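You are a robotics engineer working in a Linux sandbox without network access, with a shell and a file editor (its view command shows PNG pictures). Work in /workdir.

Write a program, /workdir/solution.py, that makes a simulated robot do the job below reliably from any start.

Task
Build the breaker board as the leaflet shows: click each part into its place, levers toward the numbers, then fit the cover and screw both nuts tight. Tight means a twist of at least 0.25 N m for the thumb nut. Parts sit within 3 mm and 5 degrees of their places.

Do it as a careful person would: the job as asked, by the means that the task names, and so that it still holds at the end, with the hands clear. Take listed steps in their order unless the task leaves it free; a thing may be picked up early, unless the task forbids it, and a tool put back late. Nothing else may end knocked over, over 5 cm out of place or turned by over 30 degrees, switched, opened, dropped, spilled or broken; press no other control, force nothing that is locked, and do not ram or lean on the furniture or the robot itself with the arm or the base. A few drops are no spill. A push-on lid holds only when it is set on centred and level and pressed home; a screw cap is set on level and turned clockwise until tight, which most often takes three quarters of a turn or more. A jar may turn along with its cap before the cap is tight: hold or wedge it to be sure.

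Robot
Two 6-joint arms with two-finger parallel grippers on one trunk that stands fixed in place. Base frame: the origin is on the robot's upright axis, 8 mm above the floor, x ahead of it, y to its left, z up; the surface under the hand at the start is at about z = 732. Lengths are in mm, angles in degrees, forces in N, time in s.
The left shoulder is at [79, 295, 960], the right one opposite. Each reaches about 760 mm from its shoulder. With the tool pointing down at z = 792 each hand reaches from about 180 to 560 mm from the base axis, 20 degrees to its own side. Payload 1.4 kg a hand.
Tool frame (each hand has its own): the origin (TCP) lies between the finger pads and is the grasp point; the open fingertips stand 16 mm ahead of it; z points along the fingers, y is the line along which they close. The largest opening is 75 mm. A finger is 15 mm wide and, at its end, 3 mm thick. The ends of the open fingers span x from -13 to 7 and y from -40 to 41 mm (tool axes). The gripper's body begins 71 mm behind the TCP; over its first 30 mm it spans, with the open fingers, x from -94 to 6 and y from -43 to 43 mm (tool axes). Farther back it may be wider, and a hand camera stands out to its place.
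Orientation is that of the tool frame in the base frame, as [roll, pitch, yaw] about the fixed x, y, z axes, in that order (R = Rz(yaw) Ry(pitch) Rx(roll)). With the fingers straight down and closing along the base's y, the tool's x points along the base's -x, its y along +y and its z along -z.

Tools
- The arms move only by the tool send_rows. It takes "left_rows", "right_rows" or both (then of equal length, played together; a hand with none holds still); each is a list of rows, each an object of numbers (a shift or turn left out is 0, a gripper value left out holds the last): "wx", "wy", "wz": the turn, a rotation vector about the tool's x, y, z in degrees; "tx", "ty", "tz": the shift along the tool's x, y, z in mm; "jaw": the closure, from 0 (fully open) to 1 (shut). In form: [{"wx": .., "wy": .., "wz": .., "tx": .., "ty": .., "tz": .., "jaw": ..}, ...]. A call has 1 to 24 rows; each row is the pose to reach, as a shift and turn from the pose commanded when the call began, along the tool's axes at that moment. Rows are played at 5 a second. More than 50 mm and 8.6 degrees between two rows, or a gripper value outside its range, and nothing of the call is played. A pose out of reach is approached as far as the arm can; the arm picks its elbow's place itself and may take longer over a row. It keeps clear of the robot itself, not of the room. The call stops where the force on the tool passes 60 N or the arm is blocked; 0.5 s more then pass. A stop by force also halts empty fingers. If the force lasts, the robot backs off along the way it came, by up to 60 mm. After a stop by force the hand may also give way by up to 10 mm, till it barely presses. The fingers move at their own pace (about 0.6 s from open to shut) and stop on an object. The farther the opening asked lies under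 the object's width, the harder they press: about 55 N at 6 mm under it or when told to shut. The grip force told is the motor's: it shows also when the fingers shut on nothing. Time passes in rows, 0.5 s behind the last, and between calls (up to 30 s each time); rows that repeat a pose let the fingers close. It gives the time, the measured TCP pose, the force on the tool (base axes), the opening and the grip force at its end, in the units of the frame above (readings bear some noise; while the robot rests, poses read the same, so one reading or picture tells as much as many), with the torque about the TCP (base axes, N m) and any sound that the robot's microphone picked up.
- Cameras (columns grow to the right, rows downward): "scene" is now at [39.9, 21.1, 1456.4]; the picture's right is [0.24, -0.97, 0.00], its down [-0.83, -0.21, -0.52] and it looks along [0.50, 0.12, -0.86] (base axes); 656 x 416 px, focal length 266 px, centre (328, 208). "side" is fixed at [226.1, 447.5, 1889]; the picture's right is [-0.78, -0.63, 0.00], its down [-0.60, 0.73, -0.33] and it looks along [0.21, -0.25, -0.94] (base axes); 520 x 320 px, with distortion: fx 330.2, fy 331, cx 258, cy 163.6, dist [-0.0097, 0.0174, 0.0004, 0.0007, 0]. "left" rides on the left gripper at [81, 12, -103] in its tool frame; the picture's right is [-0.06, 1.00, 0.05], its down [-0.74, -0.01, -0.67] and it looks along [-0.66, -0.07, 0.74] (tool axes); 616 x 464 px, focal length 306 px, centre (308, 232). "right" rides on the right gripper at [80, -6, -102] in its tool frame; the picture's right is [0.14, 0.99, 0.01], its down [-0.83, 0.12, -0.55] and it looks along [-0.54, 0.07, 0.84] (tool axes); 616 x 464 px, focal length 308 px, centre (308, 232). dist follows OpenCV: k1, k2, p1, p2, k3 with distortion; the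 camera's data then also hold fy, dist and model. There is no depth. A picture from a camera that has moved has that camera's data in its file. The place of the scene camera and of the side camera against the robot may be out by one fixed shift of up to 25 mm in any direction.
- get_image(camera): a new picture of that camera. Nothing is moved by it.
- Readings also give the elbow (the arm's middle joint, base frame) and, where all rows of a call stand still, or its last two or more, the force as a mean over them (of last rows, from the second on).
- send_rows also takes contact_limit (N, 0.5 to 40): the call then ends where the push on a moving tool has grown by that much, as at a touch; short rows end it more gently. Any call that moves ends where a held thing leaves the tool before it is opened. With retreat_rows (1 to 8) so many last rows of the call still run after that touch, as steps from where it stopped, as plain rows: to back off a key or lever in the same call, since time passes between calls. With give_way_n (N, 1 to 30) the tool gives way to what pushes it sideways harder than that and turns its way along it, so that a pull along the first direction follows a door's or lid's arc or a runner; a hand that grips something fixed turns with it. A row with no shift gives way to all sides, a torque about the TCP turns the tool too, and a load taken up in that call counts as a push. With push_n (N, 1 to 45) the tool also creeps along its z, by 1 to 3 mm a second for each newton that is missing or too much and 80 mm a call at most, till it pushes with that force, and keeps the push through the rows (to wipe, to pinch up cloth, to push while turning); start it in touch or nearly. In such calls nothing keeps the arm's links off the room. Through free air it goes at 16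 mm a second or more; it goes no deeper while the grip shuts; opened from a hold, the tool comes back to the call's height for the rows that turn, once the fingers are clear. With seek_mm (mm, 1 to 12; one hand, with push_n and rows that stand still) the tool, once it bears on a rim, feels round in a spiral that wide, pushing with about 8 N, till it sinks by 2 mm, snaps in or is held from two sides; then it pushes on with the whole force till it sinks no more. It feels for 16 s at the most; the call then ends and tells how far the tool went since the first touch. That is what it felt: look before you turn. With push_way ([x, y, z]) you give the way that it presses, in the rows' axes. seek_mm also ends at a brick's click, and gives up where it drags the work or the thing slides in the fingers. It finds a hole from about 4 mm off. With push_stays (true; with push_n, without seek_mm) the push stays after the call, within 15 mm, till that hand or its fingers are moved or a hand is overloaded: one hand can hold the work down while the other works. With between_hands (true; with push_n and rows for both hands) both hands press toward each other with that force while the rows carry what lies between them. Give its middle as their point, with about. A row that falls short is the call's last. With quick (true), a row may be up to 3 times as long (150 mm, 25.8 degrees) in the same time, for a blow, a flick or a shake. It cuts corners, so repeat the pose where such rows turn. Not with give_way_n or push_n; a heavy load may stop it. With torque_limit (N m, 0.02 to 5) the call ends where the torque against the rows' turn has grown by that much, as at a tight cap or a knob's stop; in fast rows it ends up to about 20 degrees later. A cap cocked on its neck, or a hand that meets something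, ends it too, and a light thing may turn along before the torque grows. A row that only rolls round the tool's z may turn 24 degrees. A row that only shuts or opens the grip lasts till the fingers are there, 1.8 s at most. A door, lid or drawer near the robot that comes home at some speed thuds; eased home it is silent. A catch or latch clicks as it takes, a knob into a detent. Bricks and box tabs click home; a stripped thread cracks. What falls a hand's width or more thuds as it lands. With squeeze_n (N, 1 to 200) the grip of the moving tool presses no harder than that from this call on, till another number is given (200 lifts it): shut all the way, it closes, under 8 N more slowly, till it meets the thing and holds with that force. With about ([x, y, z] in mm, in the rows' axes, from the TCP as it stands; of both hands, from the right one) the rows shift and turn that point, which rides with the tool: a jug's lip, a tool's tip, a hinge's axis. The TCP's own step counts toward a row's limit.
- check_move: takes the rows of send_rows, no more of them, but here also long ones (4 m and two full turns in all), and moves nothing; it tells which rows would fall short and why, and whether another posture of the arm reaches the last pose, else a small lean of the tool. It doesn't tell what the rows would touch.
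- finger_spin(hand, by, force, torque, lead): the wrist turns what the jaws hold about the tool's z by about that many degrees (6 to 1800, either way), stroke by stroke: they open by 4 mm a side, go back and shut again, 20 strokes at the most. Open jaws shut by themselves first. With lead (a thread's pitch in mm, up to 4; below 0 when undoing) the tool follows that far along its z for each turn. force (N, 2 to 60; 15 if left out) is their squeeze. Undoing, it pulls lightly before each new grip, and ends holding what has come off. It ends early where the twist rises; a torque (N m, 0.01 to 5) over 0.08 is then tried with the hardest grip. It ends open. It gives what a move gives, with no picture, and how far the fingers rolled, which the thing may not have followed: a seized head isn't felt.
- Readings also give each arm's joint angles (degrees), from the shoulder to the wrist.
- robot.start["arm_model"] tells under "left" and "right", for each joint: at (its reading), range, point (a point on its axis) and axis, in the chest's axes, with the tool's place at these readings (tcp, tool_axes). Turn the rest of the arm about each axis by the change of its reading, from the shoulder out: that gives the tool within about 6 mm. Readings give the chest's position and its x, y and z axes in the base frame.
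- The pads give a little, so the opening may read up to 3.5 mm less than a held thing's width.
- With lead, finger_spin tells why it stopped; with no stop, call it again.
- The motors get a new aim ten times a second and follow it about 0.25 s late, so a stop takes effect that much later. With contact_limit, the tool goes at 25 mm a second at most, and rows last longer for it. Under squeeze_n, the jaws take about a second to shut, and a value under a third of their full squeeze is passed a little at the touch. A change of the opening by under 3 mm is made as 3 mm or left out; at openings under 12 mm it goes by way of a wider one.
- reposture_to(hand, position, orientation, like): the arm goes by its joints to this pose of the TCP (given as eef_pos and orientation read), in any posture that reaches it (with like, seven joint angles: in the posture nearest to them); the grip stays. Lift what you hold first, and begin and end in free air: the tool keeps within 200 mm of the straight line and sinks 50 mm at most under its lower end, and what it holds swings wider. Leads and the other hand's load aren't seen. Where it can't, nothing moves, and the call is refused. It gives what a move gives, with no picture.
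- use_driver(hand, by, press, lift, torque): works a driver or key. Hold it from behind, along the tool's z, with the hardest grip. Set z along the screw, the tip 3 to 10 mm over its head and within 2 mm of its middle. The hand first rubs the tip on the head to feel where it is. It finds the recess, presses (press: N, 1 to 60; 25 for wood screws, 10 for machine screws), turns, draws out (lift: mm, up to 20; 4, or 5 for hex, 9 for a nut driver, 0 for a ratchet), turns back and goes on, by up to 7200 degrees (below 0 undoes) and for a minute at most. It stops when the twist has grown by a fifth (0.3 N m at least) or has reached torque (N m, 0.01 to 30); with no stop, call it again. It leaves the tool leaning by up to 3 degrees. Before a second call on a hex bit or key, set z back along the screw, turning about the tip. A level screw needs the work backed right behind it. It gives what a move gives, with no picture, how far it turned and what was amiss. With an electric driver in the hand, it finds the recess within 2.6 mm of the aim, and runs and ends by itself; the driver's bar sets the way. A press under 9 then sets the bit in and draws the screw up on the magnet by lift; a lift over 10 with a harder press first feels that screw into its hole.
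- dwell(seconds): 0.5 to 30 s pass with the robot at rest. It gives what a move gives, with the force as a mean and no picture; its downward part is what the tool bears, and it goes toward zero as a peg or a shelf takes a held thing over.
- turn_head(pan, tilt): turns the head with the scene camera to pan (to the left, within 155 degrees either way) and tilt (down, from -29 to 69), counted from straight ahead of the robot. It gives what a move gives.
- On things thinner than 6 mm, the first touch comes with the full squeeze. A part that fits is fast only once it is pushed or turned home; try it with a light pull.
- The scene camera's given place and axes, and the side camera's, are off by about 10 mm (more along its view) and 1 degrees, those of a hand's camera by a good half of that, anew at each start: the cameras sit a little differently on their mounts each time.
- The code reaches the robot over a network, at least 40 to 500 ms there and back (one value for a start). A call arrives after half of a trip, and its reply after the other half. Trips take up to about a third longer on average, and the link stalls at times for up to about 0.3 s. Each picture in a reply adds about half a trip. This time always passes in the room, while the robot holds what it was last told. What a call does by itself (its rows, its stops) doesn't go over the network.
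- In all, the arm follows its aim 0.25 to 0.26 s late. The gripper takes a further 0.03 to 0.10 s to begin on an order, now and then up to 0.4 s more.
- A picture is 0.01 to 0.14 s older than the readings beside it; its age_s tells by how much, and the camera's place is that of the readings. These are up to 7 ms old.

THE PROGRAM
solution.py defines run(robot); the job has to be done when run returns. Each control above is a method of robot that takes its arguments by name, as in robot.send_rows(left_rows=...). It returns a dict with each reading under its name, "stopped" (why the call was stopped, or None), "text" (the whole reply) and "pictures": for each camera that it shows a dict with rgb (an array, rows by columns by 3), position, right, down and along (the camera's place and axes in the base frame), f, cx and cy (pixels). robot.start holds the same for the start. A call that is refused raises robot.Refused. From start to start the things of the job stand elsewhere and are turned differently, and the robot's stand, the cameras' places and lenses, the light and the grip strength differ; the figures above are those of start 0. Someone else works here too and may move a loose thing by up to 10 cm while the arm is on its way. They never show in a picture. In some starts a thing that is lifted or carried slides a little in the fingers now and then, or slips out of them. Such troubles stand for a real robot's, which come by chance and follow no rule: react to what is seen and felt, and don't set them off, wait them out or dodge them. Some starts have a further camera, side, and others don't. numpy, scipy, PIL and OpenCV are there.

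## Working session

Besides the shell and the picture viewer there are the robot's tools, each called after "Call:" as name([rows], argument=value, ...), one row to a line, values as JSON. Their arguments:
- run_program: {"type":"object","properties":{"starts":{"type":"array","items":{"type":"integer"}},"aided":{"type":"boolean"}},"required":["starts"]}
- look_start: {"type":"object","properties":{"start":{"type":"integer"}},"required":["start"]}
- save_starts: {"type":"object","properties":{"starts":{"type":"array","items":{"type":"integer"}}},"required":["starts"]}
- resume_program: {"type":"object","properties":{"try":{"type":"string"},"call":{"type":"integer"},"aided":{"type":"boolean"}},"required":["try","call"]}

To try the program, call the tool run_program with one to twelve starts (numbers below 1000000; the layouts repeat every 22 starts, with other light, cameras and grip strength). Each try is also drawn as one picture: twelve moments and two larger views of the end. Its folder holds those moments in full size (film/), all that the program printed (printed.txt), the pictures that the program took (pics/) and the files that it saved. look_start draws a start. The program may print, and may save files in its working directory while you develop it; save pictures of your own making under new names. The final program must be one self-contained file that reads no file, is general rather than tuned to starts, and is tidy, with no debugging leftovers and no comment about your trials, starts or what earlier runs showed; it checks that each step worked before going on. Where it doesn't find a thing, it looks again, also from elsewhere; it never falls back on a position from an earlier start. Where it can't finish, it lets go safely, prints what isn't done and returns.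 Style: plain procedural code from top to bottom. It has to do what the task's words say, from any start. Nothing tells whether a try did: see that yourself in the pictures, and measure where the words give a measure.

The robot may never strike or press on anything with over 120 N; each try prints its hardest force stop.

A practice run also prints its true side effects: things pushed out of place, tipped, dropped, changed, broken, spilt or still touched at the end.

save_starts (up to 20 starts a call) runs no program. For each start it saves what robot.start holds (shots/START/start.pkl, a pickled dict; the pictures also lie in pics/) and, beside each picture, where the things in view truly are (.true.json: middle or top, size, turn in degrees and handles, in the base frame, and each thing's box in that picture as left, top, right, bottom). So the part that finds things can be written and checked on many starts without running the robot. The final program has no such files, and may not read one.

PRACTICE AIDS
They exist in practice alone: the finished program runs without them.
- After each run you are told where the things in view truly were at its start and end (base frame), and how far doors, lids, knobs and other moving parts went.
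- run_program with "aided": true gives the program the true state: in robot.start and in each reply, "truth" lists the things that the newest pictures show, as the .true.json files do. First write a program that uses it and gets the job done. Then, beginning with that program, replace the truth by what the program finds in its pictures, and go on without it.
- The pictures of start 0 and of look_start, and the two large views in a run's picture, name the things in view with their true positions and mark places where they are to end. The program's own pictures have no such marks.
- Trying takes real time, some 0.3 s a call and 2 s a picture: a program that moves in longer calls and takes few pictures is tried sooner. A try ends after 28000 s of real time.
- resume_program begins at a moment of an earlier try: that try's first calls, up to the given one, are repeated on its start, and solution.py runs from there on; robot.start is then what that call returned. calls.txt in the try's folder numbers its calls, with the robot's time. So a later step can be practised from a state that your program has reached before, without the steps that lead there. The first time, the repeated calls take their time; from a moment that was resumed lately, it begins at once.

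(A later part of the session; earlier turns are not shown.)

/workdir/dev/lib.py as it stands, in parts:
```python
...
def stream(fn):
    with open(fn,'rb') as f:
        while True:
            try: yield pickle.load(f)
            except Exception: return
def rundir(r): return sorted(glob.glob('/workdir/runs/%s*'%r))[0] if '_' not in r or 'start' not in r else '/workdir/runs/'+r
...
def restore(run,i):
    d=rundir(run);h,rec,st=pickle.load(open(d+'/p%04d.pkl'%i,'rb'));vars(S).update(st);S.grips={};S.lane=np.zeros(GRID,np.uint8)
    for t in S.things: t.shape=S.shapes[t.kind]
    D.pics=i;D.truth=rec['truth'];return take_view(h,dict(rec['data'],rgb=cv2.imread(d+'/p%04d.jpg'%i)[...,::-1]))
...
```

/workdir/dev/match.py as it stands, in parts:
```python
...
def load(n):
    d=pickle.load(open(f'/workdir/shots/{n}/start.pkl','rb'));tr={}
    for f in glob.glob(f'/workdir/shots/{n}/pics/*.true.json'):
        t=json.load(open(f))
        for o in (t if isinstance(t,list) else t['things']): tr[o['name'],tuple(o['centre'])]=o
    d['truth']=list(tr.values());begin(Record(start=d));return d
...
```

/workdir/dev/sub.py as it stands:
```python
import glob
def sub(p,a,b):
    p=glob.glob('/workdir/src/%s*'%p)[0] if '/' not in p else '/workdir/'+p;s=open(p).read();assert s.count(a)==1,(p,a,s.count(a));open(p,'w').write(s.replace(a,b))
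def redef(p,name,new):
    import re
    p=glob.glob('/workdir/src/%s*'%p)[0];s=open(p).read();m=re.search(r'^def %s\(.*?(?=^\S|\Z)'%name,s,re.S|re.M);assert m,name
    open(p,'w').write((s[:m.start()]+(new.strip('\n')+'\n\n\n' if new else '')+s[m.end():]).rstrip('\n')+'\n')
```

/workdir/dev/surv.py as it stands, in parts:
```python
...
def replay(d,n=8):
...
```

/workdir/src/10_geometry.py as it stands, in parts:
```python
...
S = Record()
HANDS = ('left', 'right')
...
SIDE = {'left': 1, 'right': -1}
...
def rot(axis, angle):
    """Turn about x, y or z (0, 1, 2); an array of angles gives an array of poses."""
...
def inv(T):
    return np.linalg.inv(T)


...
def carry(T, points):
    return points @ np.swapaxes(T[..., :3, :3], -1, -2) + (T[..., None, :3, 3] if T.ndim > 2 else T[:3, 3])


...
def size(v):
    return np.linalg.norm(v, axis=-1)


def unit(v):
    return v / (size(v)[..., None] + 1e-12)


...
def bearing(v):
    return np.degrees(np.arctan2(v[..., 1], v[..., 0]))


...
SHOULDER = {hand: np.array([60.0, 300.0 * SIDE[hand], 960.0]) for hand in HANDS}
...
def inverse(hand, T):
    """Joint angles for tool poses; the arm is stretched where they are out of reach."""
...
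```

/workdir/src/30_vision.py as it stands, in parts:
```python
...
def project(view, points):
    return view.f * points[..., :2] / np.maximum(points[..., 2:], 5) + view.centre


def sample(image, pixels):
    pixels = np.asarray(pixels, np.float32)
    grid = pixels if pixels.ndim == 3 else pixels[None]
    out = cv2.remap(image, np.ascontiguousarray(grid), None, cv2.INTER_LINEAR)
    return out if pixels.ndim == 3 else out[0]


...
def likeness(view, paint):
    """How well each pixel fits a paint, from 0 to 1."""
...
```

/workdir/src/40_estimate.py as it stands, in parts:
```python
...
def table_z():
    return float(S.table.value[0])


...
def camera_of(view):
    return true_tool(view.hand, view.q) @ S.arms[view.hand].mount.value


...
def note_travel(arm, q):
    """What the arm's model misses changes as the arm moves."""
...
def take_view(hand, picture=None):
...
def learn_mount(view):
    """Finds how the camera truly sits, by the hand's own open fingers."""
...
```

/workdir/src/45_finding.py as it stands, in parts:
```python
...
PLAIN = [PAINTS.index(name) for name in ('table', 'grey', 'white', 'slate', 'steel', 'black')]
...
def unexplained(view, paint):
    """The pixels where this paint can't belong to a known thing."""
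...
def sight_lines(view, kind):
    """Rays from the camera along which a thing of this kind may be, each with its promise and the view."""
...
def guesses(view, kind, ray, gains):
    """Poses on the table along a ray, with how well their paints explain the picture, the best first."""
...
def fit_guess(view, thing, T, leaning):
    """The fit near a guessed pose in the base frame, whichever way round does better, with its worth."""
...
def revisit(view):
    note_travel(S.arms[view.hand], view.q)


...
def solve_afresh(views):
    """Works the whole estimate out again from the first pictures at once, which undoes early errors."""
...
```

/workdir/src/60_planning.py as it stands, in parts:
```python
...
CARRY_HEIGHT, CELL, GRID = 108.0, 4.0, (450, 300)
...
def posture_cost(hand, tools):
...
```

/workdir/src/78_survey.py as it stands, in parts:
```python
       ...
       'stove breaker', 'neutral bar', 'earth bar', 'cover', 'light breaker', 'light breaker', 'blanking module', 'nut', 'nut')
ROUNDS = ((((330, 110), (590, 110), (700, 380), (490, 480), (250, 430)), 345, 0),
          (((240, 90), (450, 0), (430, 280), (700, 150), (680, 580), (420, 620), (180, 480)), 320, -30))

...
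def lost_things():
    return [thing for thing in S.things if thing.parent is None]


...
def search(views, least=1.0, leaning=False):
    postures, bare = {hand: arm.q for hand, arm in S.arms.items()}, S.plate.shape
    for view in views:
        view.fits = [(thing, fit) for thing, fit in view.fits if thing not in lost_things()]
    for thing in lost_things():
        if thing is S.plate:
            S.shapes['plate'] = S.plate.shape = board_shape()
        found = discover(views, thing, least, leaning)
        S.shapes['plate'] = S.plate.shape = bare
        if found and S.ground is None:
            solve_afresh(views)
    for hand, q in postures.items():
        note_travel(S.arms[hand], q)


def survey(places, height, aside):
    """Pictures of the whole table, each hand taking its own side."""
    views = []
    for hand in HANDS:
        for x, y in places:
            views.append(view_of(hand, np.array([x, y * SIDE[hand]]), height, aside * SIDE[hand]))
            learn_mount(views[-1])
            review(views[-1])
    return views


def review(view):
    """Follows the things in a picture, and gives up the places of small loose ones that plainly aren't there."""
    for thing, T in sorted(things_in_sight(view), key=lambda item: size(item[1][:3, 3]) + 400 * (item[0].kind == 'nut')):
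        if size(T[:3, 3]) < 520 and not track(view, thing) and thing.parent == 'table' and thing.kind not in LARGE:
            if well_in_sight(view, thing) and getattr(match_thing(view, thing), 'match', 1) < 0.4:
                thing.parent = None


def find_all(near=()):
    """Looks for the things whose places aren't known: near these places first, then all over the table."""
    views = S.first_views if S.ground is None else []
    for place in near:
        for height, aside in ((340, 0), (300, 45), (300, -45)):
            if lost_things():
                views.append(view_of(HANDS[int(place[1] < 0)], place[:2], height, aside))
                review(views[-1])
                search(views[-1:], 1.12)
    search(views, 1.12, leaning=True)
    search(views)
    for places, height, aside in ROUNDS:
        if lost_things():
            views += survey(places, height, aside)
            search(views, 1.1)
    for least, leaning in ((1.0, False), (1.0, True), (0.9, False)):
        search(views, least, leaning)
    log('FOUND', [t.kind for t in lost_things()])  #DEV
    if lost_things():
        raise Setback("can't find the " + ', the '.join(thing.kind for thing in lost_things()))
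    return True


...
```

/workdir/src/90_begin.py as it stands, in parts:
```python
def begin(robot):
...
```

```bash
cd /workdir && sed -n 1,75p src/30_vision.py | grep -v '^$'; sed -n 1,118p src/45_finding.py | grep -v '^$'; dmesg 2>/dev/null | tail -5 | cut -c1-200
```

```text
# ---------------------------------------------------------------- pictures
def told_pose(picture):
    axes = np.c_[picture['right'], picture['down'], picture['along']]
    return pose(picture['position'], Rotation.from_matrix(axes).as_matrix())
def make_view(picture, white):
    """A picture with its colour cast taken out, and the camera's data."""
    rgb = cv2.GaussianBlur(picture['rgb'].astype(np.float32), (0, 0), 0.6)
    burnt = ramp(rgb.min(2, keepdims=True), 205, 245)
    rgb = (rgb / (white * (1 - burnt) + burnt)).astype(np.float32)
    hue, saturation, value = cv2.split(cv2.cvtColor(cv2.GaussianBlur(rgb, (0, 0), 0.6), cv2.COLOR_RGB2HSV))
    return Record(rgb=rgb, hue=hue, saturation=saturation * value / (value + 4), value=value, maps={},
                  told=told_pose(picture), f=picture['f'],
                  centre=np.array([picture['cx'], picture['cy']]) - 0.5, free=np.ones(value.shape, np.float32),
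                  table=(30.0, 0.38, 110.0))
def project(view, points):
    return view.f * points[..., :2] / np.maximum(points[..., 2:], 5) + view.centre
def sample(image, pixels):
    pixels = np.asarray(pixels, np.float32)
    grid = pixels if pixels.ndim == 3 else pixels[None]
    out = cv2.remap(image, np.ascontiguousarray(grid), None, cv2.INTER_LINEAR)
    return out if pixels.ndim == 3 else out[0]
def fill(image, pixels, value):
    hull = cv2.convexHull(np.round(np.clip(pixels, -4000, 4000) * 16).astype(np.int32))
    cv2.fillConvexPoly(image, hull, value, cv2.LINE_8, 4)
def learn_table(view, where):
    chosen = (where > 0) & (np.abs(wrap(view.hue - 32)) < 35) & (view.saturation > 0.12)
    if chosen.sum() > 500:
        hue, saturation, value = (layer[chosen][::7] for layer in (view.hue, view.saturation, view.value))
        view.table = (float(np.median(wrap(hue))), float(np.median(saturation)), float(np.median(value)))
    view.maps = {}
def likeness(view, paint):
    """How well each pixel fits a paint, from 0 to 1."""
    if paint in view.maps:
        return view.maps[paint]
    name, sat = PAINTS[paint], view.saturation
    table_hue, table_sat, table_value = view.table
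    light = view.value / table_value
    def tint(hue, width, pale, full):
        return ramp(np.abs(wrap(view.hue - hue)), width + 7, width) * ramp(sat, pale, full)
    strong = max(table_sat + 0.08, 0.46)
    plain = ramp(sat * ramp(np.abs(wrap(view.hue - table_hue)), 90, 40), 0.75 * table_sat, 0.35 * table_sat)
    plain = plain * ramp(sat, 0.40, 0.24)
    if name == 'table':
        out = tint(table_hue, 22, 0.35 * table_sat, 0.75 * table_sat) * ramp(sat, table_sat + 0.3, table_sat + 0.14)
    elif name == 'grey':
        out = plain * ramp(light, 0.42, 0.65)
    elif name == 'white':
        out = plain * ramp(light, 0.5, 1.35)
    elif name == 'slate':
        out = plain * ramp(light, 0.3, 0.6)
    elif name == 'steel':
        out = plain * ramp(light, 0.25, 0.5)
    elif name == 'black':
        out = ramp(light, 0.75, 0.4) * ramp(sat * light, 0.17, 0.08)
    elif name in ('brass', 'brass top'):
        out = tint(42, 24, 0.2, 0.35) * ramp(sat * view.hue - table_sat * table_hue, -9, 10)
    elif name == 'hole':
        out = ramp(view.value / (cv2.morphologyEx(view.value, cv2.MORPH_CLOSE, np.ones((21, 21))) + 1), 1.15, 0.6)
    else:
        out = tint(*{'red': (0, 15, strong, strong + 0.14), 'orange': (22, 8, strong, strong + 0.16),
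# ---------------------------------------------------------------- finding things anew
LARGE, NOSE = ('plate', 'cover'), 3
PLAIN = [PAINTS.index(name) for name in ('table', 'grey', 'white', 'slate', 'steel', 'black')]
def level_grid(middle, cell, reach):
    steps = np.arange(-reach, reach + 1) * cell
    return middle + np.dstack([*np.meshgrid(steps, steps), np.zeros((len(steps),) * 2)])
def on_level(view, image, points):
    return sample(image, project(view, carry(inv(camera_of(view)), points)))
def unexplained(view, paint):
    """The pixels where this paint can't belong to a known thing."""
    mask = view.free.copy()
    for thing, T in things_in_sight(view):
        if thing.kind not in LARGE or paint in PLAIN:
            for hull in thing.shape.hulls:
                fill(mask, project(view, carry(T, hull * S.scale)), 0)
    return cv2.erode(mask, np.ones((5, 5)))
def key_solid(kind):
    """The solid by which a kind of thing catches the eye."""
    return 2 if kind == 'nut' else NOSE if kind in MODULES and MODULES[kind][0] not in ('white', 'black') else 0
def peaks(worth, apart, least, count):
    worth, found = worth.copy(), []
    while len(found) < count and worth.max() > least:
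        row, column = np.unravel_index(worth.argmax(), worth.shape)
        found.append((row, column))
        cv2.circle(worth, (int(column), int(row)), apart, float(least), -1)
    return found
def sight_lines(view, kind):
    """Rays from the camera along which a thing of this kind may be, each with its promise and the view."""
    eye, paint = camera_of(view)[:3, 3], S.shapes[kind].paint[key_solid(kind)]
    cell = 1.3 if kind == 'nut' else 4.0
    points = level_grid(np.r_[eye[:2], table_z() + (NUT_TOP if kind == 'nut' else 30)], cell, int(480 / cell))
    near = (size(points - eye) < (620 if kind in LARGE else 540)) & (np.abs(points[..., :2] - [520, 0]) < [420, 780]).all(2)
    if kind == 'nut':
        light = on_level(view, view.value, points)
        ring = (np.abs(size(level_grid(0, cell, 7)) - 7.2 * S.scale) < 1.3).astype(np.uint8)
        warm = on_level(view, likeness(view, PAINTS.index('brass')) * unexplained(view, paint), points)
        worth = (cv2.erode(light, ring) - light) / (cv2.dilate(light, ring) + 5) * ramp(cv2.blur(warm, (13, 13)), 0.05, 0.3)
        found = peaks(worth * near, 15, 0.08, 4)
    else:
        worth = on_level(view, likeness(view, paint) * unexplained(view, paint), points)
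        width = 12 if kind in LARGE else 3.5 if paint in PLAIN else 2
        worth = cv2.GaussianBlur(worth, (0, 0), width) - 0.8 * cv2.GaussianBlur(worth, (0, 0), 3 * width)
        found = peaks(worth * near, int(3 * width + 6), 0.1, 4 if paint in PLAIN and kind not in LARGE else 3)
    return [(worth[at] * (1.6 - size(points[at] - eye) / 500), view, points[at] - eye) for at in found]
def guesses(view, kind, ray, gains):
    """Poses on the table along a ray, with how well their paints explain the picture, the best first."""
    shape, key, eye, found = S.shapes[kind], key_solid(kind), camera_of(view)[:3, 3], []
    anchor = (shape.low[key] + shape.high[key]) / 2 * S.scale * ([0, 0, 1] if kind in LARGE else 1)
    cell, reach, slack, step = (6.0, 34, 22, 7.5) if kind in LARGE else (3.0, 26, 4 if key else 8, 15)
    for rest in resting_poses(kind):
        key_place = carry(rest, anchor)
        middle = eye + ray * (table_z() + key_place[2] - eye[2]) / ray[2]
        if kind == 'nut':
            return [(1.0, pose(middle - key_place) @ rest)]
        seen = {paint: on_level(view, gain, level_grid(middle, cell, reach + slack)) for paint, gain in gains.items()}
        rays = level_grid(middle, cell, reach) - eye
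        for heading in np.arange(0, 180 if kind in LARGE else 360, step):
            T = pose(middle) @ rot(2, heading) @ pose(-key_place) @ rest
            solid = cast(shape, carry(inv(T), eye) / S.scale, rays.reshape(-1, 3) @ T[:3, :3])[1].reshape(rays.shape[:2])
            rim = cv2.dilate((solid >= 0).astype(np.uint8), np.ones((5, 5))) > 0
            paints = np.where(solid >= 0, shape.paint[solid], rim - 1)
            score = sum(cv2.matchTemplate(seen[paint], (paints == paint).astype(np.float32), cv2.TM_CCORR) for paint in seen)
            _, best, _, at = cv2.minMaxLoc(score)
            found.append((best / np.sqrt(rim.sum()), shift(*(np.array(at) - slack) * cell, 0) @ T))
    kept = []
    for score, T in sorted(found, key=lambda guess: -guess[0]):
        if all(size(twist(inv(T) @ other)[3:]) > 25 for _, other in kept) and len(kept) < 3:
            kept.append((score, T))
    return kept
def paint_score(view, thing, T):
    """How well the paints on a thing's faces agree with the picture, and the part of it that shows."""
    shape = thing.shape
    box = project(view, carry(T, shape.box * S.scale))
    pixels = np.stack(np.meshgrid(*np.linspace(box.min(0), box.max(0), 45).T), -1).reshape(-1, 2)
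    solid = cast(shape, inv(T)[:3, 3] / S.scale, np.c_[pixels - view.centre, np.full(len(pixels), view.f)] @ T[:3, :3])[1]
    shown = (solid >= 0) & (sample(view.free, pixels) > 0.99)
    paints, counts = np.unique(shape.paint[solid[shown]], return_counts=True)
    scores = [sample(likeness(view, paint), pixels[shown & (shape.paint[solid] == paint)]).mean() for paint in paints]
    nose = ramp((solid[shown] == NOSE).sum(), 0, 0.08 * shown.sum() + 1) if thing.kind in MODULES else 1
    return nose * np.sqrt(counts) @ scores / (np.sqrt(counts).sum() + 1e-9), shown.sum() / max(1, (solid >= 0).sum())
def fit_guess(view, thing, T, leaning):
    """The fit near a guessed pose in the base frame, whichever way round does better, with its worth."""
    fits = []
    level = np.sqrt(np.diag(doubt_of(chain(seen_from(view, 'table'), shift(*T[:2, 3], 0)))))
    upward, tipping = (12, 14) if leaning else (level[2] + 1, level[3:5].max() + 0.5)
    T = inv(camera_of(view)) @ T
    for _ in range(1 if thing.kind in (*BARS, 'nut', 'blanking module') else 2):
        doubt = level_doubt(thing, camera_of(view) @ T, 4 + 0.4 * upward + 6 * (thing.kind in LARGE), 6, upward, tipping)
        fit = fit_shape(view, thing.shape, T, doubt, hiding(view, thing, T), good=0.85)
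        if fit is None or fit.match < 0.3:
            break
        fit.paint, fit.shown = paint_score(view, thing, fit.T)
        fit.worth = fit.match + 0.5 * fit.paint - 4 / fit.count - ramp(fit.shown, 0.8 if thing.kind in LARGE else 0.95, 0)
        fit.worth += {'cover': 0.1, 'light breaker': -0.1, 'blanking module': -0.1}.get(thing.kind, 0)
        fits.append(fit)
        T = fit.T @ rot(2, 180)
    return fits
```

```bash
cd /workdir && for s in 44 53 54 59; do awk -F'[][ /]' '{ if($2!=n){ if(t-t0>25) printf "call %d: %d s; ", n,t-t0; t0=$4; n=$2}; t=$4} END{print "last",t-t0}' runs/029_start$s/log.txt; done; grep guess runs/029_start44/log.txt | cut -c1-90;  grep -e 'guess.*nut' -e FOUND runs/029_start53/log.txt | cut -c1-90 | head -12; sed -n 76,84p src/30_vision.py; cat runs/029_start44/printed.txt; tail -2 runs/029_start44/calls.txt
```

```text
call 20: 76 s; last 13
call 20: 73 s; last 0
call 21: 74 s; last 0
call 20: 58 s; call 1364: 87 s; last 87
[20 31/32]     guess 10 plate w1.30 m0.85 p0.91 sh1.00 n756
[20 31/35]     guess 10 main switch w1.44 m0.98 p0.96 sh1.00 n185
[20 31/39]     guess 10 earth leakage unit w1.17 m0.88 p0.89 sh0.83 n148
[20 31/42]     guess 10 surge arrester w1.26 m0.86 p0.84 sh1.00 n194
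[20 31/51]     guess 10 geyser breaker w0.50 m0.36 p0.35 sh0.96 n131
[20 31/55]     guess 10 plug breaker w1.28 m0.86 p0.88 sh1.00 n200
[20 31/60]     guess 10 plug breaker w1.28 m0.86 p0.88 sh1.00 n178
[20 31/64]     guess 10 stove breaker w1.27 m0.86 p0.86 sh1.00 n207
[20 31/65]     guess 10 neutral bar w1.21 m0.81 p0.85 sh0.99 n137
[20 31/68]     guess 10 earth bar w1.18 m0.80 p0.85 sh0.94 n97
[20 31/75]     guess 10 cover w1.13 m0.68 p0.72 sh1.00 n426
[20 31/86]     guess 10 light breaker w1.17 m0.88 p0.86 sh1.00 n96
[20 31/100]     guess 10 light breaker w0.60 m0.66 p0.68 sh0.69 n125
[20 31/107]     guess 10 blanking module w0.90 m0.88 p0.83 sh0.70 n121
[20 31/108]     guess 10 nut w1.22 m0.86 p0.84 sh1.00 n63
[48 111/165]     guess 24 geyser breaker w1.24 m0.82 p0.87 sh1.00 n180
[48 111/177]     guess 24 light breaker w0.75 m0.55 p0.65 sh1.00 n162
[48 111/177]     guess 24 blanking module w1.26 m0.92 p0.96 sh1.00 n97
[20 31/100]     guess 10 nut w1.27 m0.87 p0.92 sh1.00 n61
[49 113/169] FOUND ['nut']
[106 228/276] FOUND ['nut']
[163 354/410] FOUND ['nut']
                     'yellow': (49, 11, strong, strong + 0.16), 'green': (132, 30, 0.22, 0.4),
                     'blue': (222, 17, 0.3, 0.48), 'purple': (272, 19, 0.24, 0.4)}[name])
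    view.maps[paint] = out.astype(np.float32)
    return view.maps[paint]


def soft_likeness(view, paint, blur):
    if (paint, blur) not in view.maps:
        width = (2 * blur + 1,) * 2
47 110.7 s send_rows
48 111.0 s get_image
```

```bash
cd /workdir && python3 dev/show.py 029_start44 0.5 6 raw 1-12 18-23 && cp v/a.png v/b.png; python3 dev/show.py 029_start53 0.7 4 raw 8 9 22 23
```

```text
(no output)
```

View /workdir/v/b.png

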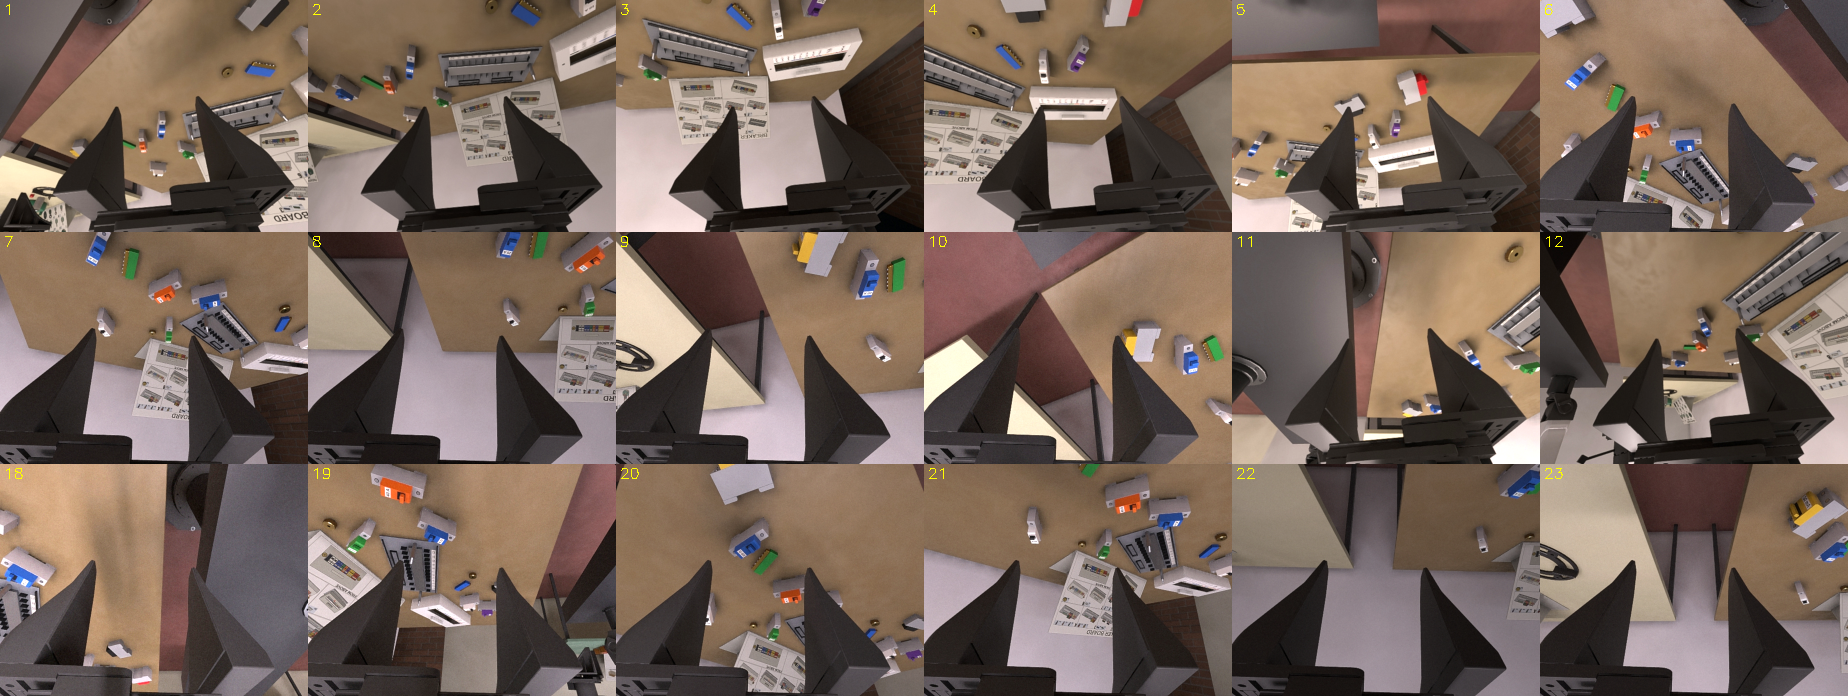

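View /workdir/v/a.png

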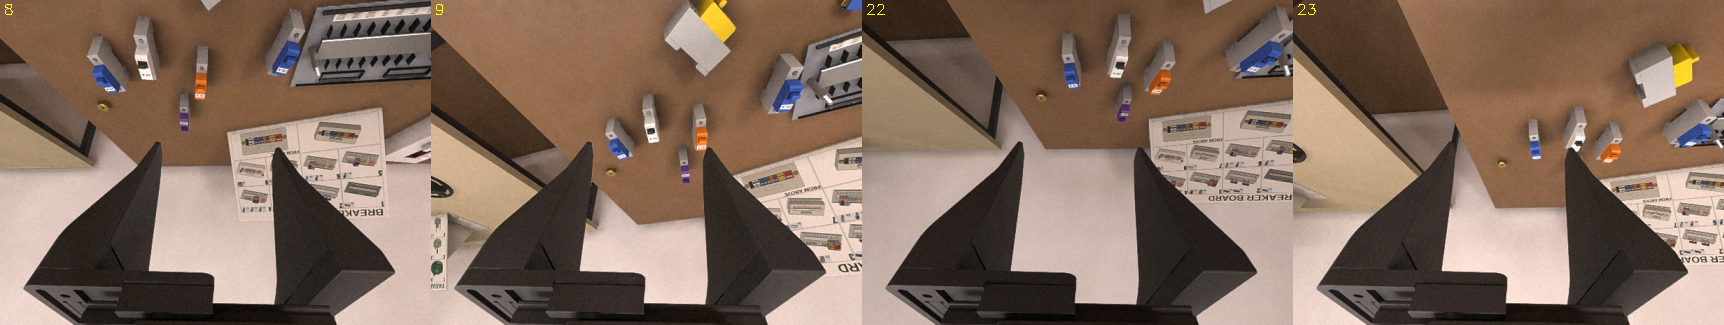

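```bash
cd /workdir && cat dev/det.py; sed -n '/^def revisit/,/^$/p' src/*.py; sed -n '/^def fit_shape/,$p' src/30_vision.py | grep -v '^$'
```

```text
exec(open('/workdir/dev/match.py').read().split("if __name__")[0])
G=[]
def note_guess(view,thing,f): G.append(f)
ORDER=['main switch','earth leakage unit','stove breaker','surge arrester','geyser breaker','plug breaker','plug breaker','neutral bar','earth bar','plate','cover','blanking module','light breaker','light breaker','nut','nut']
def tile(v,f,txt,c=None,w=None):
    if c is None: c=(f.edges.pixel.max(0)+f.edges.pixel.min(0))/2;w=np.ptp(f.edges.pixel,axis=0).max()
    w=int(w*1.3);k=150/w
    im=cv2.resize(cv2.getRectSubPix(cv2.convertScaleAbs(v.rgb[...,::-1],alpha=130/v.table[2]),(w,w),tuple(c)),(150,150),interpolation=cv2.INTER_CUBIC if k>1 else cv2.INTER_AREA)
    if hasattr(f,'edges'):
        for p,x in zip(f.edges.pixel,f.weight): cv2.circle(im,tuple(np.int32(((p-c)*k+74.5)*16)),10,(0,255,0) if x>.15 else (255,0,255),-1,16,4)
    for i,l in enumerate(txt.split('|')): cv2.putText(im,l,(2,12+132*i),0,.4,(0,255,255))
    return im
def mont(ims,fn):
    if ims: ims=ims[:50];ims+=[ims[0]*0]*(-len(ims)%10);cv2.imwrite(fn,np.vstack([np.hstack(ims[i:i+10]) for i in range(0,len(ims),10)]))
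if __name__=='__main__':
  ims=[];R=collections.defaultdict(list);W=collections.defaultdict(list);t0=time.time()
  for n in range(int(sys.argv[1]),int(sys.argv[2])):
    ref={v.hand:[(t.kind,T,well_in_sight(v,t) or (t.kind in LARGE and paint_score(v,t.shape,T)[1]>.6),project(v,carry(T,t.shape.box*S.scale))) for t,T in things_in_sight(v)] for v in calibrated(n)}
    for h in HANDS:
        d=load(n);learn_mount(take_view(h,d['pictures'][h]));v=take_view(h,d['pictures'][h]);got=set();last={}
        for k in ORDER:
            t=add_thing(k);ok=discover(v,t);f=last[k]=G[-1]
            if not hasattr(f,'T'): continue
            c=project(v,carry(f.T,t.shape.box*S.scale)).mean(0);good=False
            for i,(kk,T,well,px) in enumerate(ref[h]):
                a=[size(twist(inv(T@rot(2,z))@f.T)[3:]) for z in(0,180)]
                if kk==k and size(px.mean(0)-c)<(40 if k in LARGE else 10) and (k=='nut' or a[0]<12 or (a[1]<12 and k in(*BARS,'blanking module'))):
                    good=True
                    if ok: got.add(i)
            (R if good else W)[k].append(f.worth)
            if ok and not good: ims.append(tile(v,f,'%d%s FALSE %s|w%.2f m%.2f p%.2f'%(n,h[0],k,f.worth,f.match,f.paint)))
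        for i,(k,T,well,px) in enumerate(ref[h]):
            if well and size(T[:3,3])<500 and i not in got: f=last[k];ims.append(tile(v,f,'%d%s miss %s|w%.2f m%.2f p%.2f'%(n,h[0],k,f.worth,getattr(f,'match',0),getattr(f,'paint',0)),px.mean(0),np.ptp(px,axis=0).max()))
  for k in dict.fromkeys(ORDER): print(k,len(R[k]),np.sort(R[k])[:5],np.median(R[k]).round(2),'false',np.sort(W[k])[::-1][:4])
  print(time.time()-t0,len(ims));mont(ims,sys.argv[3])
def revisit(view):
    note_travel(S.arms[view.hand], view.q)

def fit_shape(view, shape, T, doubt, others=(), good=0.7):
    """The best fit near the pose T in the camera's frame, or None where too little shows."""
    fits = [fine_fit(view, shape, T, T, doubt, others)]
    for _ in range(2):
        if fits[-1] is not None and fits[-1].match > good:
            break
        fits.append(fine_fit(view, shape, rough_fit(view, shape, T, doubt, others), T, doubt, others))
        good -= 0.1
    fits = [fit for fit in fits if fit is not None]
    return max(fits, key=lambda fit: fit.match * fit.count / (fit.count + 10) - 0.002 * fit.strain, default=None)
```

```bash
cd /workdir && cat > dev/replay.py <<'E'
# replays a run's first survey offline: replay.py RUN_startN
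exec(open('/workdir/dev/lib.py').read())
import resource
def load_views(run,ids,state):
    d=rundir(run);restore(run,state);vs=[];q0={h:S.arms[h].q for h in HANDS}
    for i in ids:
        h,rec,st=pickle.load(open(d+'/p%04d.pkl'%i,'rb'))
        for k in HANDS: note_travel(S.arms[k],st['arms'][k].q);S.arms[k].gap=st['arms'][k].gap
        v=take_view(h,dict(rec['data'],rgb=cv2.imread(d+'/p%04d.jpg'%i)[...,::-1]));v.i=i;v.truth=rec['truth'];vs.append(v)
    return vs
def probe(vs,thing,centre,T=None):
    for v in vs:
        revisit(v);C=camera_of(v);p=carry(inv(C),np.array(centre,float));px=project(v,p)
        if p[2]<50 or size(p)>750 or sample(v.free,px[None])[0]<.9: continue
        lines=[(l[0],size(project(v,carry(inv(C),C[:3,3]+l[2]))-px),l[2]) for l in sight_lines(v,thing.kind)]
        out='%d d%d el%d px%s lines %s'%(v.i,size(p),np.degrees(np.arcsin((C[2,3]-centre[2])/size(p))),px.astype(int),['%.2f@%d'%l[:2] for l in lines])
        for w,e,ray in lines:
            if e<22:
                gain=lambda paint:cv2.blur((likeness(v,paint)-(np.maximum(likeness(v,0),.45) if paint else .3))*unexplained(v,paint),(3,3))*(1 if paint in PLAIN else 2)
                out+=' '+str(['w%.2f m%.2f p%.2f sh%.2f n%d'%(f.worth,f.match,f.paint,f.shown,f.count) for s,T in guesses(v,thing.kind,ray,{a:gain(a) for a in {0,*thing.shape.paint}}) for f in fit_guess(v,thing,T,False)][:3])
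        print(out);v.maps={}
E
cat > /tmp/t.py <<'E'
exec(open('/workdir/dev/replay.py').read())
vs=load_views('029_start53',range(1,25),24);probe(vs,lost_things()[0],(654,-661,table_z()+14))
print([t.kind for t in lost_things()],S.scale,vs[7].table)
vs=load_views('029_start44',range(1,25),24);print([t.kind for t in lost_things()],S.scale)
probe(vs,[t for t in lost_things() if t.kind=='nut'][0],(748,-64,table_z()+14))
probe(vs,[t for t in lost_things() if 'light' in t.kind][0],(733,-229,table_z()+30))
E
python3 /tmp/t.py
```

```text
8 d607 el32 px[158 159] lines []
9 d597 el33 px[264 250] lines []
22 d570 el32 px[263 145] lines []
23 d609 el30 px[305 239] lines []
['main switch', 'nut'] 1.0689754850306212 (34.946876525878906, 0.26548388600349426, 90.76643371582031)
['geyser breaker', 'light breaker', 'blanking module', 'nut'] 1.0204453325402714
1 d676 el29 px[387 303] lines []
2 d628 el32 px[283 202] lines []
3 d714 el28 px[101 148] lines []
7 d646 el31 px[321 207] lines []
8 d675 el30 px[532 158] lines []
11 d679 el26 px[609 252] lines []
12 d616 el29 px[443 197] lines []
14 d673 el27 px[245 200] lines []
19 d540 el34 px[ 63 144] lines ['0.27@30']
20 d632 el29 px[290 334] lines []
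21 d590 el31 px[332 171] lines []
7 d594 el33 px[231 191] lines ['0.22@40', '0.19@110']
8 d601 el32 px[428 164] lines ['0.33@274', '0.23@212', '0.21@39', '0.22@350']
9 d624 el31 px[553 232] lines ['0.33@546', '0.27@335', '0.30@293', '0.25@238']
20 d545 el32 px[206 305] lines ['0.27@114', '0.13@16'] ['w0.45 m0.83 p0.95 sh0.28 n69', 'w0.44 m0.82 p0.95 sh0.28 n70', 'w0.44 m0.83 p0.95 sh0.28 n70']
21 d503 el34 px[243 139] lines ['0.34@118', '0.36@23', '0.28@48']
22 d691 el24 px[520 160] lines ['0.41@253', '0.33@344', '0.28@226', '0.21@209']
```

```bash
cd /workdir && cat > /tmp/e.py <<'E'
exec(open('/workdir/dev/sub.py').read())
redef('78','view_of','''
def view_of(hand, place, distance=370.0, aside=0.0):
    """Takes a picture that looks down on a place of the table, past the hand's fingers; from farther off where it must."""
    mount = S.arms[hand].mount.value
    turns, tilts, extras = (grid.ravel() for grid in np.meshgrid(np.arange(-60, 61, 15), np.arange(-25, 41, 5), np.arange(-90, 181, 30)))
    tools = rot(2, bearing(place - SHOULDER[hand][:2]) + turns) @ rot(1, 180 - tilts)
    rays = tools[:, :3, :3] @ mount[:3, :3] @ unit(np.array([0, -0.3, 1]))
    tools[:, :3, 3] = np.r_[place, table_z()] - rays * (distance + extras[:, None]) - tools[:, :3, :3] @ mount[:3, 3]
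    costs = posture_cost(hand, tools) + np.abs(tilts) / 8 + np.abs(turns - aside) / 15 + np.abs(extras) / 30
    costs[(tools[:, 2, 3] < table_z() + CARRY_HEIGHT + 20) | (tools[:, 0, 3] > 580)] = np.inf
    if np.isfinite(costs.min()):
        travel(hand, tools[costs.argmin()], 75)
    return take_view(hand)
''')
E
python3 /tmp/e.py; cat > dev/cover.py <<'E'
exec(open('/workdir/dev/lib.py').read())
import json
L=json.load(open('/workdir/dev/layouts.json'));P=np.array([t['centre'] for l in L.values() for t in l if 'board' not in t['name']])
X,Y=np.meshgrid(np.arange(850,150,-10),np.arange(750,-751,-10),indexing='ij');ims=[]
def travel(h,T,g): note_travel(S.arms[h],inverse(h,T))
for n in (0,3,9):
    d=pickle.load(open(f'/workdir/shots/{n}/start.pkl','rb'));note_fit=lambda *a:None;begin(Record(start=d));tv=take_view
    V={h:tv(h,d['pictures'][h]) for h in HANDS}
    def take_view(h): v=V[h];v.q=S.arms[h].q;return v
    row=[]
    for places,dist,aside in ROUNDS:
        c=np.zeros(X.shape)
        for h in HANDS:
            for x,y in places:
                v=view_of(h,np.array([x,y*SIDE[h]]),dist,aside*SIDE[h]);C=camera_of(v);p=carry(inv(C),np.dstack([X,Y,X*0+table_z()+20]))
                c+=(sample(cv2.erode(v.free,np.ones((41,41)),borderValue=0),project(v,p))>.9)*(size(p)<480)*(p[...,2]>0)
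                if n==0 and h=='right': print((x,y),(C[:3,3]-[0,0,table_z()]).astype(int),end=' ')
        im=cv2.resize(cv2.applyColorMap(np.uint8(np.minimum(c,4)*60),cv2.COLORMAP_VIRIDIS),None,fx=4,fy=4,interpolation=0)
        for p in P: cv2.circle(im,(int((750-p[1])*.4),int((850-p[0])*.4)),2,(0,0,255),-1)
        row.append(im)
    ims.append(np.hstack(row));take_view=tv
cv2.imwrite('/workdir/v/a.png',np.vstack(ims))
E
python3 - <<'E'
exec(open('/workdir/dev/sub.py').read())
sub('78','''ROUNDS = ((((330, 110), (590, 110), (700, 380), (490, 480), (250, 430)), 345, 0),
          (((240, 90), (450, 0), (430, 280), (700, 150), (680, 580), (420, 620), (180, 480)), 320, -30))''','''ROUNDS = ((((300, 100), (640, 60), (440, 280), (740, 330), (580, 570), (280, 470)), 380, 0),
          (((220, 120), (450, 0), (700, 130), (540, 330), (700, 560), (420, 620), (300, 340), (160, 520)), 350, -30))''')
E
python3 dev/cover.py
```

```text
(300, 100) [ 204 -199  353] (640, 60) [ 372 -187  237] (440, 280) [ 273 -303  340] (740, 330) [ 424 -331  211] (580, 570) [ 329 -457  262] (280, 470) [ 162 -397  353] (220, 120) [ 213 -218  335] (450, 0) [ 374 -218  263] (700, 130) [ 454 -286  194] (540, 330) [ 361 -434  282] (700, 560) [ 409 -537  194] (420, 620) [ 214 -591  282] (300, 340) [ 213 -387  335] (160, 520) [  72 -474  335] 
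```

View /workdir/v/a.png

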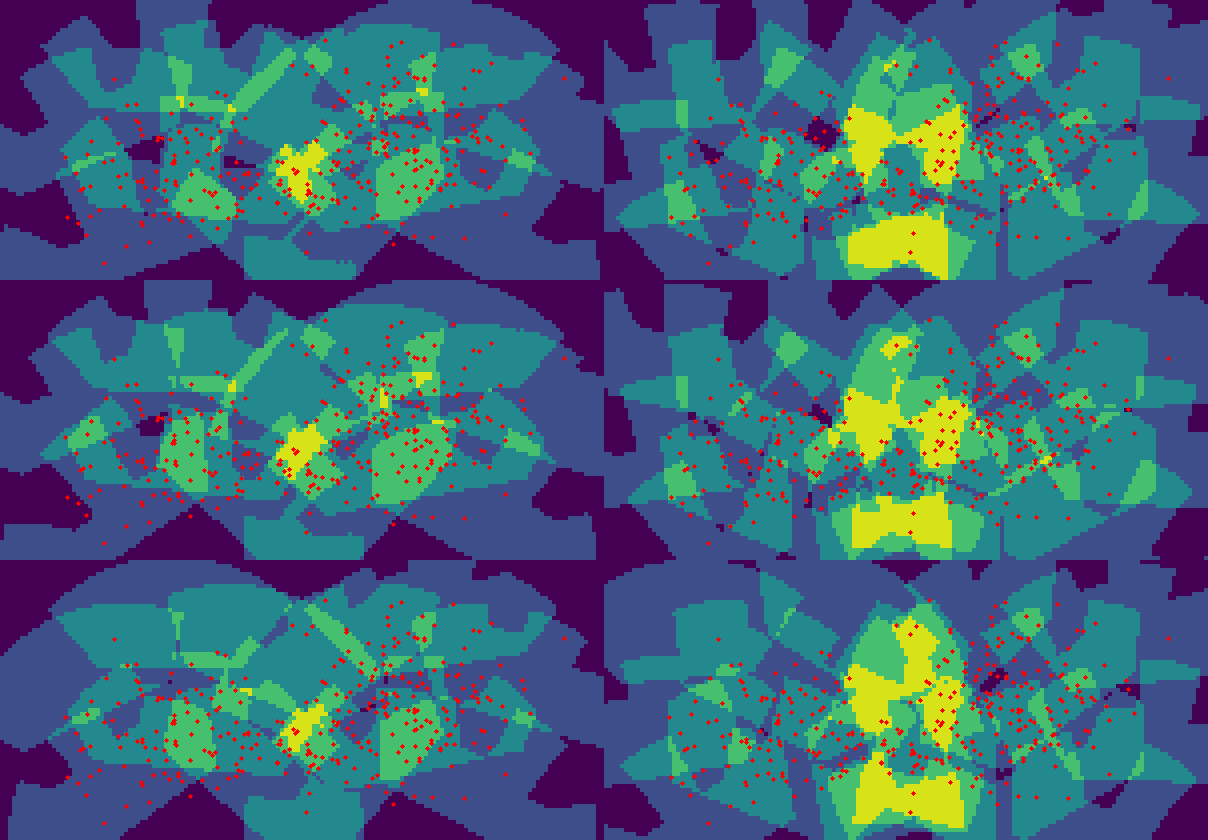

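```bash
cd /workdir && cat > /tmp/e.py <<'E'
exec(open('/workdir/dev/sub.py').read())
import re
s=open('/workdir/src/78_survey.py').read()
s=re.sub(r'ROUNDS = .*?\n\n','''ROUNDS = ((0, ((300, 100, 380), (560, 100, 490), (640, 60, 380), (440, 280, 380),
               (740, 330, 380), (640, 400, 510), (580, 570, 380), (280, 470, 380))),
          (-30, ((220, 120, 350), (450, 0, 350), (700, 130, 350), (540, 330, 350),
                 (700, 560, 350), (420, 620, 350), (300, 340, 350), (160, 520, 350))))

''',s,1,re.S);open('/workdir/src/78_survey.py','w').write(s)
sub('78','view.fits = [(thing','view.fits[:] = [(thing')
sub('78','''    for view in views:
        view.fits[:]''','''    for view in S.first_views:
        view.fits[:]''')
sub('78','''            solve_afresh(views)
''','''            solve_afresh(S.first_views)
        for view in views:
            view.maps.clear()
''')
redef('78','survey','''
def survey(aside, places):
    """Pictures of the whole table, each hand taking its own side, a little differently each time."""
    views = []
    for hand in HANDS:
        for x, y, distance in places + S.random.uniform(-15, 15, np.shape(places)):
            views.append(view_of(hand, np.array([x, y * SIDE[hand]]), distance, aside * SIDE[hand]))
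            learn_mount(views[-1])
            review(views[-1])
    if S.ground is None:
        S.first_views += [Record(hand=view.hand, q=view.q, fits=view.fits) for view in views]
    return views
''')
sub('78','''                thing.parent = None
''','''                thing.parent = None
    view.maps.clear()
''')
sub('78','views = S.first_views if S.ground is None else []','views = []')
sub('78','for height, aside in ((340, 0), (300, 45), (300, -45)):','for distance, aside in ((370, 0), (320, 45), (320, -45)):')
sub('78','place[:2], height, aside','place[:2], distance, aside')
sub('78','for places, height, aside in ROUNDS:','for aside, places in ROUNDS:')
sub('78','survey(places, height, aside)','survey(aside, places)')
E
python3 /tmp/e.py; sed -n '/^def seen_from/,/^$/p;/^def camera_of/,/^$/p' src/40_estimate.py; for s in 54 59; do grep -e 'held' -e DOWN -e EASED -e SEATED -e SETBACK -e 'press 27' -e 'press 46' -e True -e MISSING runs/029_start$s/log.txt | awk -F'[][ ]' '$2>=700' | grep -v -e 'press 13.*True' | cut -c1-110 | sed 's/ [0-9]*\/[0-9]*\]//; s/  */ /g' | head -52; done
```

```text
def seen_from(view, name):
    """A frame in the camera's; a kit that is larger than thought seems nearer."""
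    mount = S.arms[view.hand].mount
    T, slopes = relative(chain(frame_of(view.hand), mount.value, mount), frame_of(name))
    if not isinstance(name, str):
        slopes[:3, S.size.at[0]] = -T[:3, 3] @ T[:3, :3] / S.scale
    return T, slopes

def camera_of(view):
    return true_tool(view.hand, view.q) @ S.arms[view.hand].mount.value

[710 DOWN plug breaker right 2.5 [-0.87 0.34 2.93 0.07 5.28 0.18]
[714 press 27 [-2.4 -1.9 26.6] False
[715 EASED
[720 press 27 [-3.4 -1.1 27.3] True
[721 SEATED plug breaker right [-1.6 -0.16 -2.33 0.07 0.9 -0.04] True
[740 held [ 1.04 -0.08 1.97 -0.12 -0.27 -0.53]
[767 held [-0.02 -0.03 0.62 0.34 -0.13 -0.5 ]
[777 DOWN plug breaker right 2.5 [-1.62 -0.21 11.64 -0.48 5.04 -0.32]
[780 DOWN plug breaker right 4 [-0.8 -0.07 2.58 -0.13 5.1 0.14]
[784 press 27 [ 0.7 1.1 26.7] False
[785 EASED
[790 press 27 [-1.1 -1.5 26. ] False
[791 press 34 [-1. 0.2 32.9] True
[792 SEATED plug breaker right [-2.17 1.95 -1.43 -0.68 0.43 0.11] True
[814 held [ 0.76 0.03 -2.63 -0.34 -0.21 -0.07]
[833 DOWN light breaker left 2.5 [-0.81 -0.03 2.69 0.17 5.43 0.32]
[837 press 27 [-1.5 1.3 27. ] False
[838 EASED
[843 press 27 [-2.3 1. 26.1] False
[846 press 46 [-0.4 -2.4 42.6] False
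[852 SEATED light breaker left [-2.27 0.09 0.12 0.44 -0.44 0.2 ] False
[871 held [-0.76 0.07 -0.98 0.23 -0.42 -0.77]
[887 DOWN light breaker left 2.5 [-1.09 0.21 2.07 0.58 4.99 0.09]
[891 press 27 [-1.7 0.2 25.5] False
[892 EASED
[897 press 27 [-1.6 0.4 26. ] False
[900 press 46 [ 2.1 -0.9 44.1] False
[905 SETBACK the light breaker didn't click
[938 held [1.98 0.06 2.73 0.04 0.12 0.06]
[950 DOWN light breaker left 2.5 [-0.51 0.16 2.93 0.18 5.23 -0.09]
[954 press 27 [-2.5 3.2 24.7] False
[955 EASED
[960 press 27 [-2.2 0.7 25.7] False
[963 press 46 [-3.5 -0.9 41.7] False
[968 SETBACK the light breaker didn't click
[1003 held [ 1.74 0.1 2.64 0.29 0.19 -0.1 ]
[1016 DOWN light breaker left 2.5 [-0.55 0. 2.81 0.18 5.28 0.12]
[1020 press 27 [-1.4 1.3 26.7] False
[1021 EASED
[1026 press 27 [-3.1 1.5 25.7] False
[1028 press 41 [-1.9 -0.3 36.9] True
[1029 SEATED light breaker left [-3.65 -0.76 -5.86 0.3 0.18 0.14] True
[1033 MISSING? light breaker
[1035 SETBACK the light breaker isn't in its place
[1079 held [ 1.19 0.08 0.66 0.3 -0.52 -0.04]
[1107 DOWN light breaker left 2.5 [-6.69 -0.42 10.14 -0.15 5.46 0.01]
[1110 DOWN light breaker left 4 [-5.44 -0.32 10.9 -0.08 4.59 -0.16]
[1113 DOWN light breaker left 4 [-5.49 -0.16 11.26 0.01 4.91 -0.23]
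[1116 DOWN light breaker left 0 [-4.76 -0.08 11.53 -0.01 4.65 -0.62]
[1141 DOWN light breaker left 2.5 [-3.05 1.12 10.64 0.13 5.29 -0.06]
[1144 DOWN light breaker left 4 [-2.66 0.9 11.01 0.07 5.1 0.02]
[1147 DOWN light breaker left 4 [-2.98 0.88 11.29 -0.28 5.31 -0.12]
[717 held [-1.14 0.1 1.16 0.41 0.18 -0.41]
[728 DOWN surge arrester right 2.5 [ 0.27 0.85 10.59 0.21 4.5 -0.05]
[731 DOWN surge arrester right 4 [-2.29 2.53 9.8 0.02 5.45 -0.5 ]
[734 DOWN surge arrester right 4 [-0.94 0.11 2.04 0.25 5.11 0.03]
[738 press 27 [-2.5 -2.4 26.6] False
[739 EASED
[744 press 27 [-2.7 -1.4 28. ] False
[747 press 46 [-2.8 0.5 42.9] False
[752 SETBACK the surge arrester didn't click
[785 held [ 0.34 -0.15 1.06 -0.52 0.72 0.26]
[797 DOWN surge arrester right 2.5 [-0.84 0.22 1.8 -0.2 4.87 -0.06]
[801 press 27 [ 0.6 -2. 28. ] False
[802 EASED
[807 press 27 [-2.3 -2.3 27. ] False
[810 press 46 [-2.1 -0.9 43.3] False
[816 SEATED surge arrester right [ 0.87 -1.2 2.14 -1.22 0.74 0.14] False
[836 held [ 0.35 -0.21 -3.55 -0.7 1.17 -0.18]
[855 DOWN stove breaker left 2.5 [ 0.25 -0.31 2.07 -0.12 4.89 0.05]
[859 press 27 [-1. 0.9 26.3] False
[860 EASED
[865 press 27 [-0.8 0.3 27.1] False
[866 press 34 [-1. -1.7 31.2] True
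[867 SEATED stove breaker left [ 0.1 2.73 0.06 0.1 0.3 -0.01] True
[888 held [-0.75 -0.08 0.87 -0.65 0.52 0.2 ]
[914 DOWN geyser breaker right 2.5 [-1. 0.14 2.08 -0.06 5.1 0.21]
[918 press 27 [-0.2 -0.2 26.6] True
[919 SEATED geyser breaker right [-2.28 0.29 2.25 0.3 0.43 0.32] True
[939 held [-0.57 0.08 1.43 0.32 0.33 -0.28]
[959 DOWN plug breaker right 2.5 [ 1.15 0.56 10.89 -0.13 4.46 -0.1 ]
[962 DOWN plug breaker right 4 [-2.52 3.33 9.68 0.09 5.3 -0.28]
[965 DOWN plug breaker right 4 [-2.3 3.34 9.8 0.19 5.35 0.03]
[968 DOWN plug breaker right 0 [-2.01 3.43 9.95 0.16 5.34 0.11]
[978 DOWN plug breaker right 2.5 [-1.05 0.26 2.37 -0.13 5.21 -0. ]
[982 press 27 [-1.9 -2.3 25.9] False
[983 EASED
[988 press 27 [-2.3 -1.1 25.6] False
[991 press 46 [-2.9 -0.6 39.9] False
[996 SETBACK the plug breaker didn't click
[1028 held [ 0.15 0.19 -1.42 0.74 -0.11 -0.1 ]
[1039 DOWN plug breaker right 2.5 [-0.92 0.08 2.16 -0.52 5.38 0.04]
[1043 press 27 [-2. -3.5 27.6] False
[1044 EASED
[1049 press 27 [-2.6 -1.2 27. ] True
[1050 SEATED plug breaker right [-0.5 2.63 -0.65 0.25 0.29 0.34] True
[1070 held [ 0.73 0.03 0.35 -0.24 -0.44 -0.28]
[1096 held [ 0.27 -0.11 1.01 -0.54 -0.58 0.41]
[1118 DOWN plug breaker right 2.5 [-0.76 0.22 2.22 -0.19 5.06 0.13]
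[1122 press 27 [-1.8 -2.5 25.6] False
[1123 EASED
[1128 press 27 [-0.5 1.4 24.1] False
[1131 press 46 [ 0.1 1.7 39. ] False
[1136 SETBACK the plug breaker didn't click/tmp/e.py:4: DeprecationWarning: 'count' is passed as positional argument
  s=re.sub(r'ROUNDS = .*?\n\n','''ROUNDS = ((0, ((300, 100, 380), (560, 100, 490), (640, 60, 380), (440, 280, 380),
```

```bash
cd /workdir && grep -h CUT runs/029_start59/log.txt | cut -c1-16,85-330; grep -l 'left the tool' runs/*/log.txt; cat > /tmp/t.py <<'E'
exec(open('/workdir/dev/lib.py').read())
for d in sorted(glob.glob('/workdir/runs/*')):
    if not os.path.exists(d+'/calls.pkl'): continue
    C=list(stream(d+'/calls.pkl'))
    for i,c in enumerate(C):
        if 'left the tool' in c['reply']['text']:
            h='left' if 'left_rows' in c['args'] else 'right'
            j=max(k for k in range(i) if C[k]['args'].get('squeeze_n'))
            print(d[14:],c['n'],h,'t since grip %.1f'%(c['reply']['clock']-C[j]['reply']['clock']),'calls',i-j,'grip at',C[j]['reply'][h+'_eef_pos'],'now',c['reply'][h+'_eef_pos'],'gap',C[j]['reply'][h+'_finger_gap'],c['reply'][h+'_finger_gap'])
E
python3 /tmp/t.py
```

```text
[430 647/723] CUstopped in row 5 (right hand): the held thing left the tool; the commanded pose is now the measured one
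[459 691/759] CUstopped in row 9 (left hand): the held thing left the tool; the commanded pose is now the measured one
[612 902/978] CUtopped in row 7 (left hand): the held thing left the tool; the commanded pose is now the measured one
[1300 1776/2022] | stopped in row 6 (right hand): the held thing left the tool; the commanded pose is now the measured one
runs/015_start1/log.txt
runs/026_start10/log.txt
runs/029_start59/log.txt
015_start1 53 left t since grip 2.6 calls 1 grip at [411.2, 123.1, 750.5] now [412.4, 124.2, 846.4] gap 22.0 0.0
026_start10 726 right t since grip 2.4 calls 1 grip at [502.2, -444.0, 799.8] now [502.1, -443.3, 874.4] gap 44.6 0.0
029_start59 430 right t since grip 2.2 calls 1 grip at [412.1, -168.4, 767.0] now [410.5, -170.2, 835.3] gap 42.8 0.0
029_start59 459 left t since grip 3.3 calls 1 grip at [405.3, -187.3, 780.8] now [403.1, -186.0, 883.9] gap 42.8 0.0
029_start59 612 left t since grip 2.5 calls 1 grip at [326.8, 467.4, 805.8] now [325.6, 465.1, 900.7] gap 42.8 0.0
029_start59 1300 right t since grip 4.3 calls 3 grip at [344.0, -71.0, 816.4] now [347.2, -70.4, 886.6] gap 42.5 0.0
```

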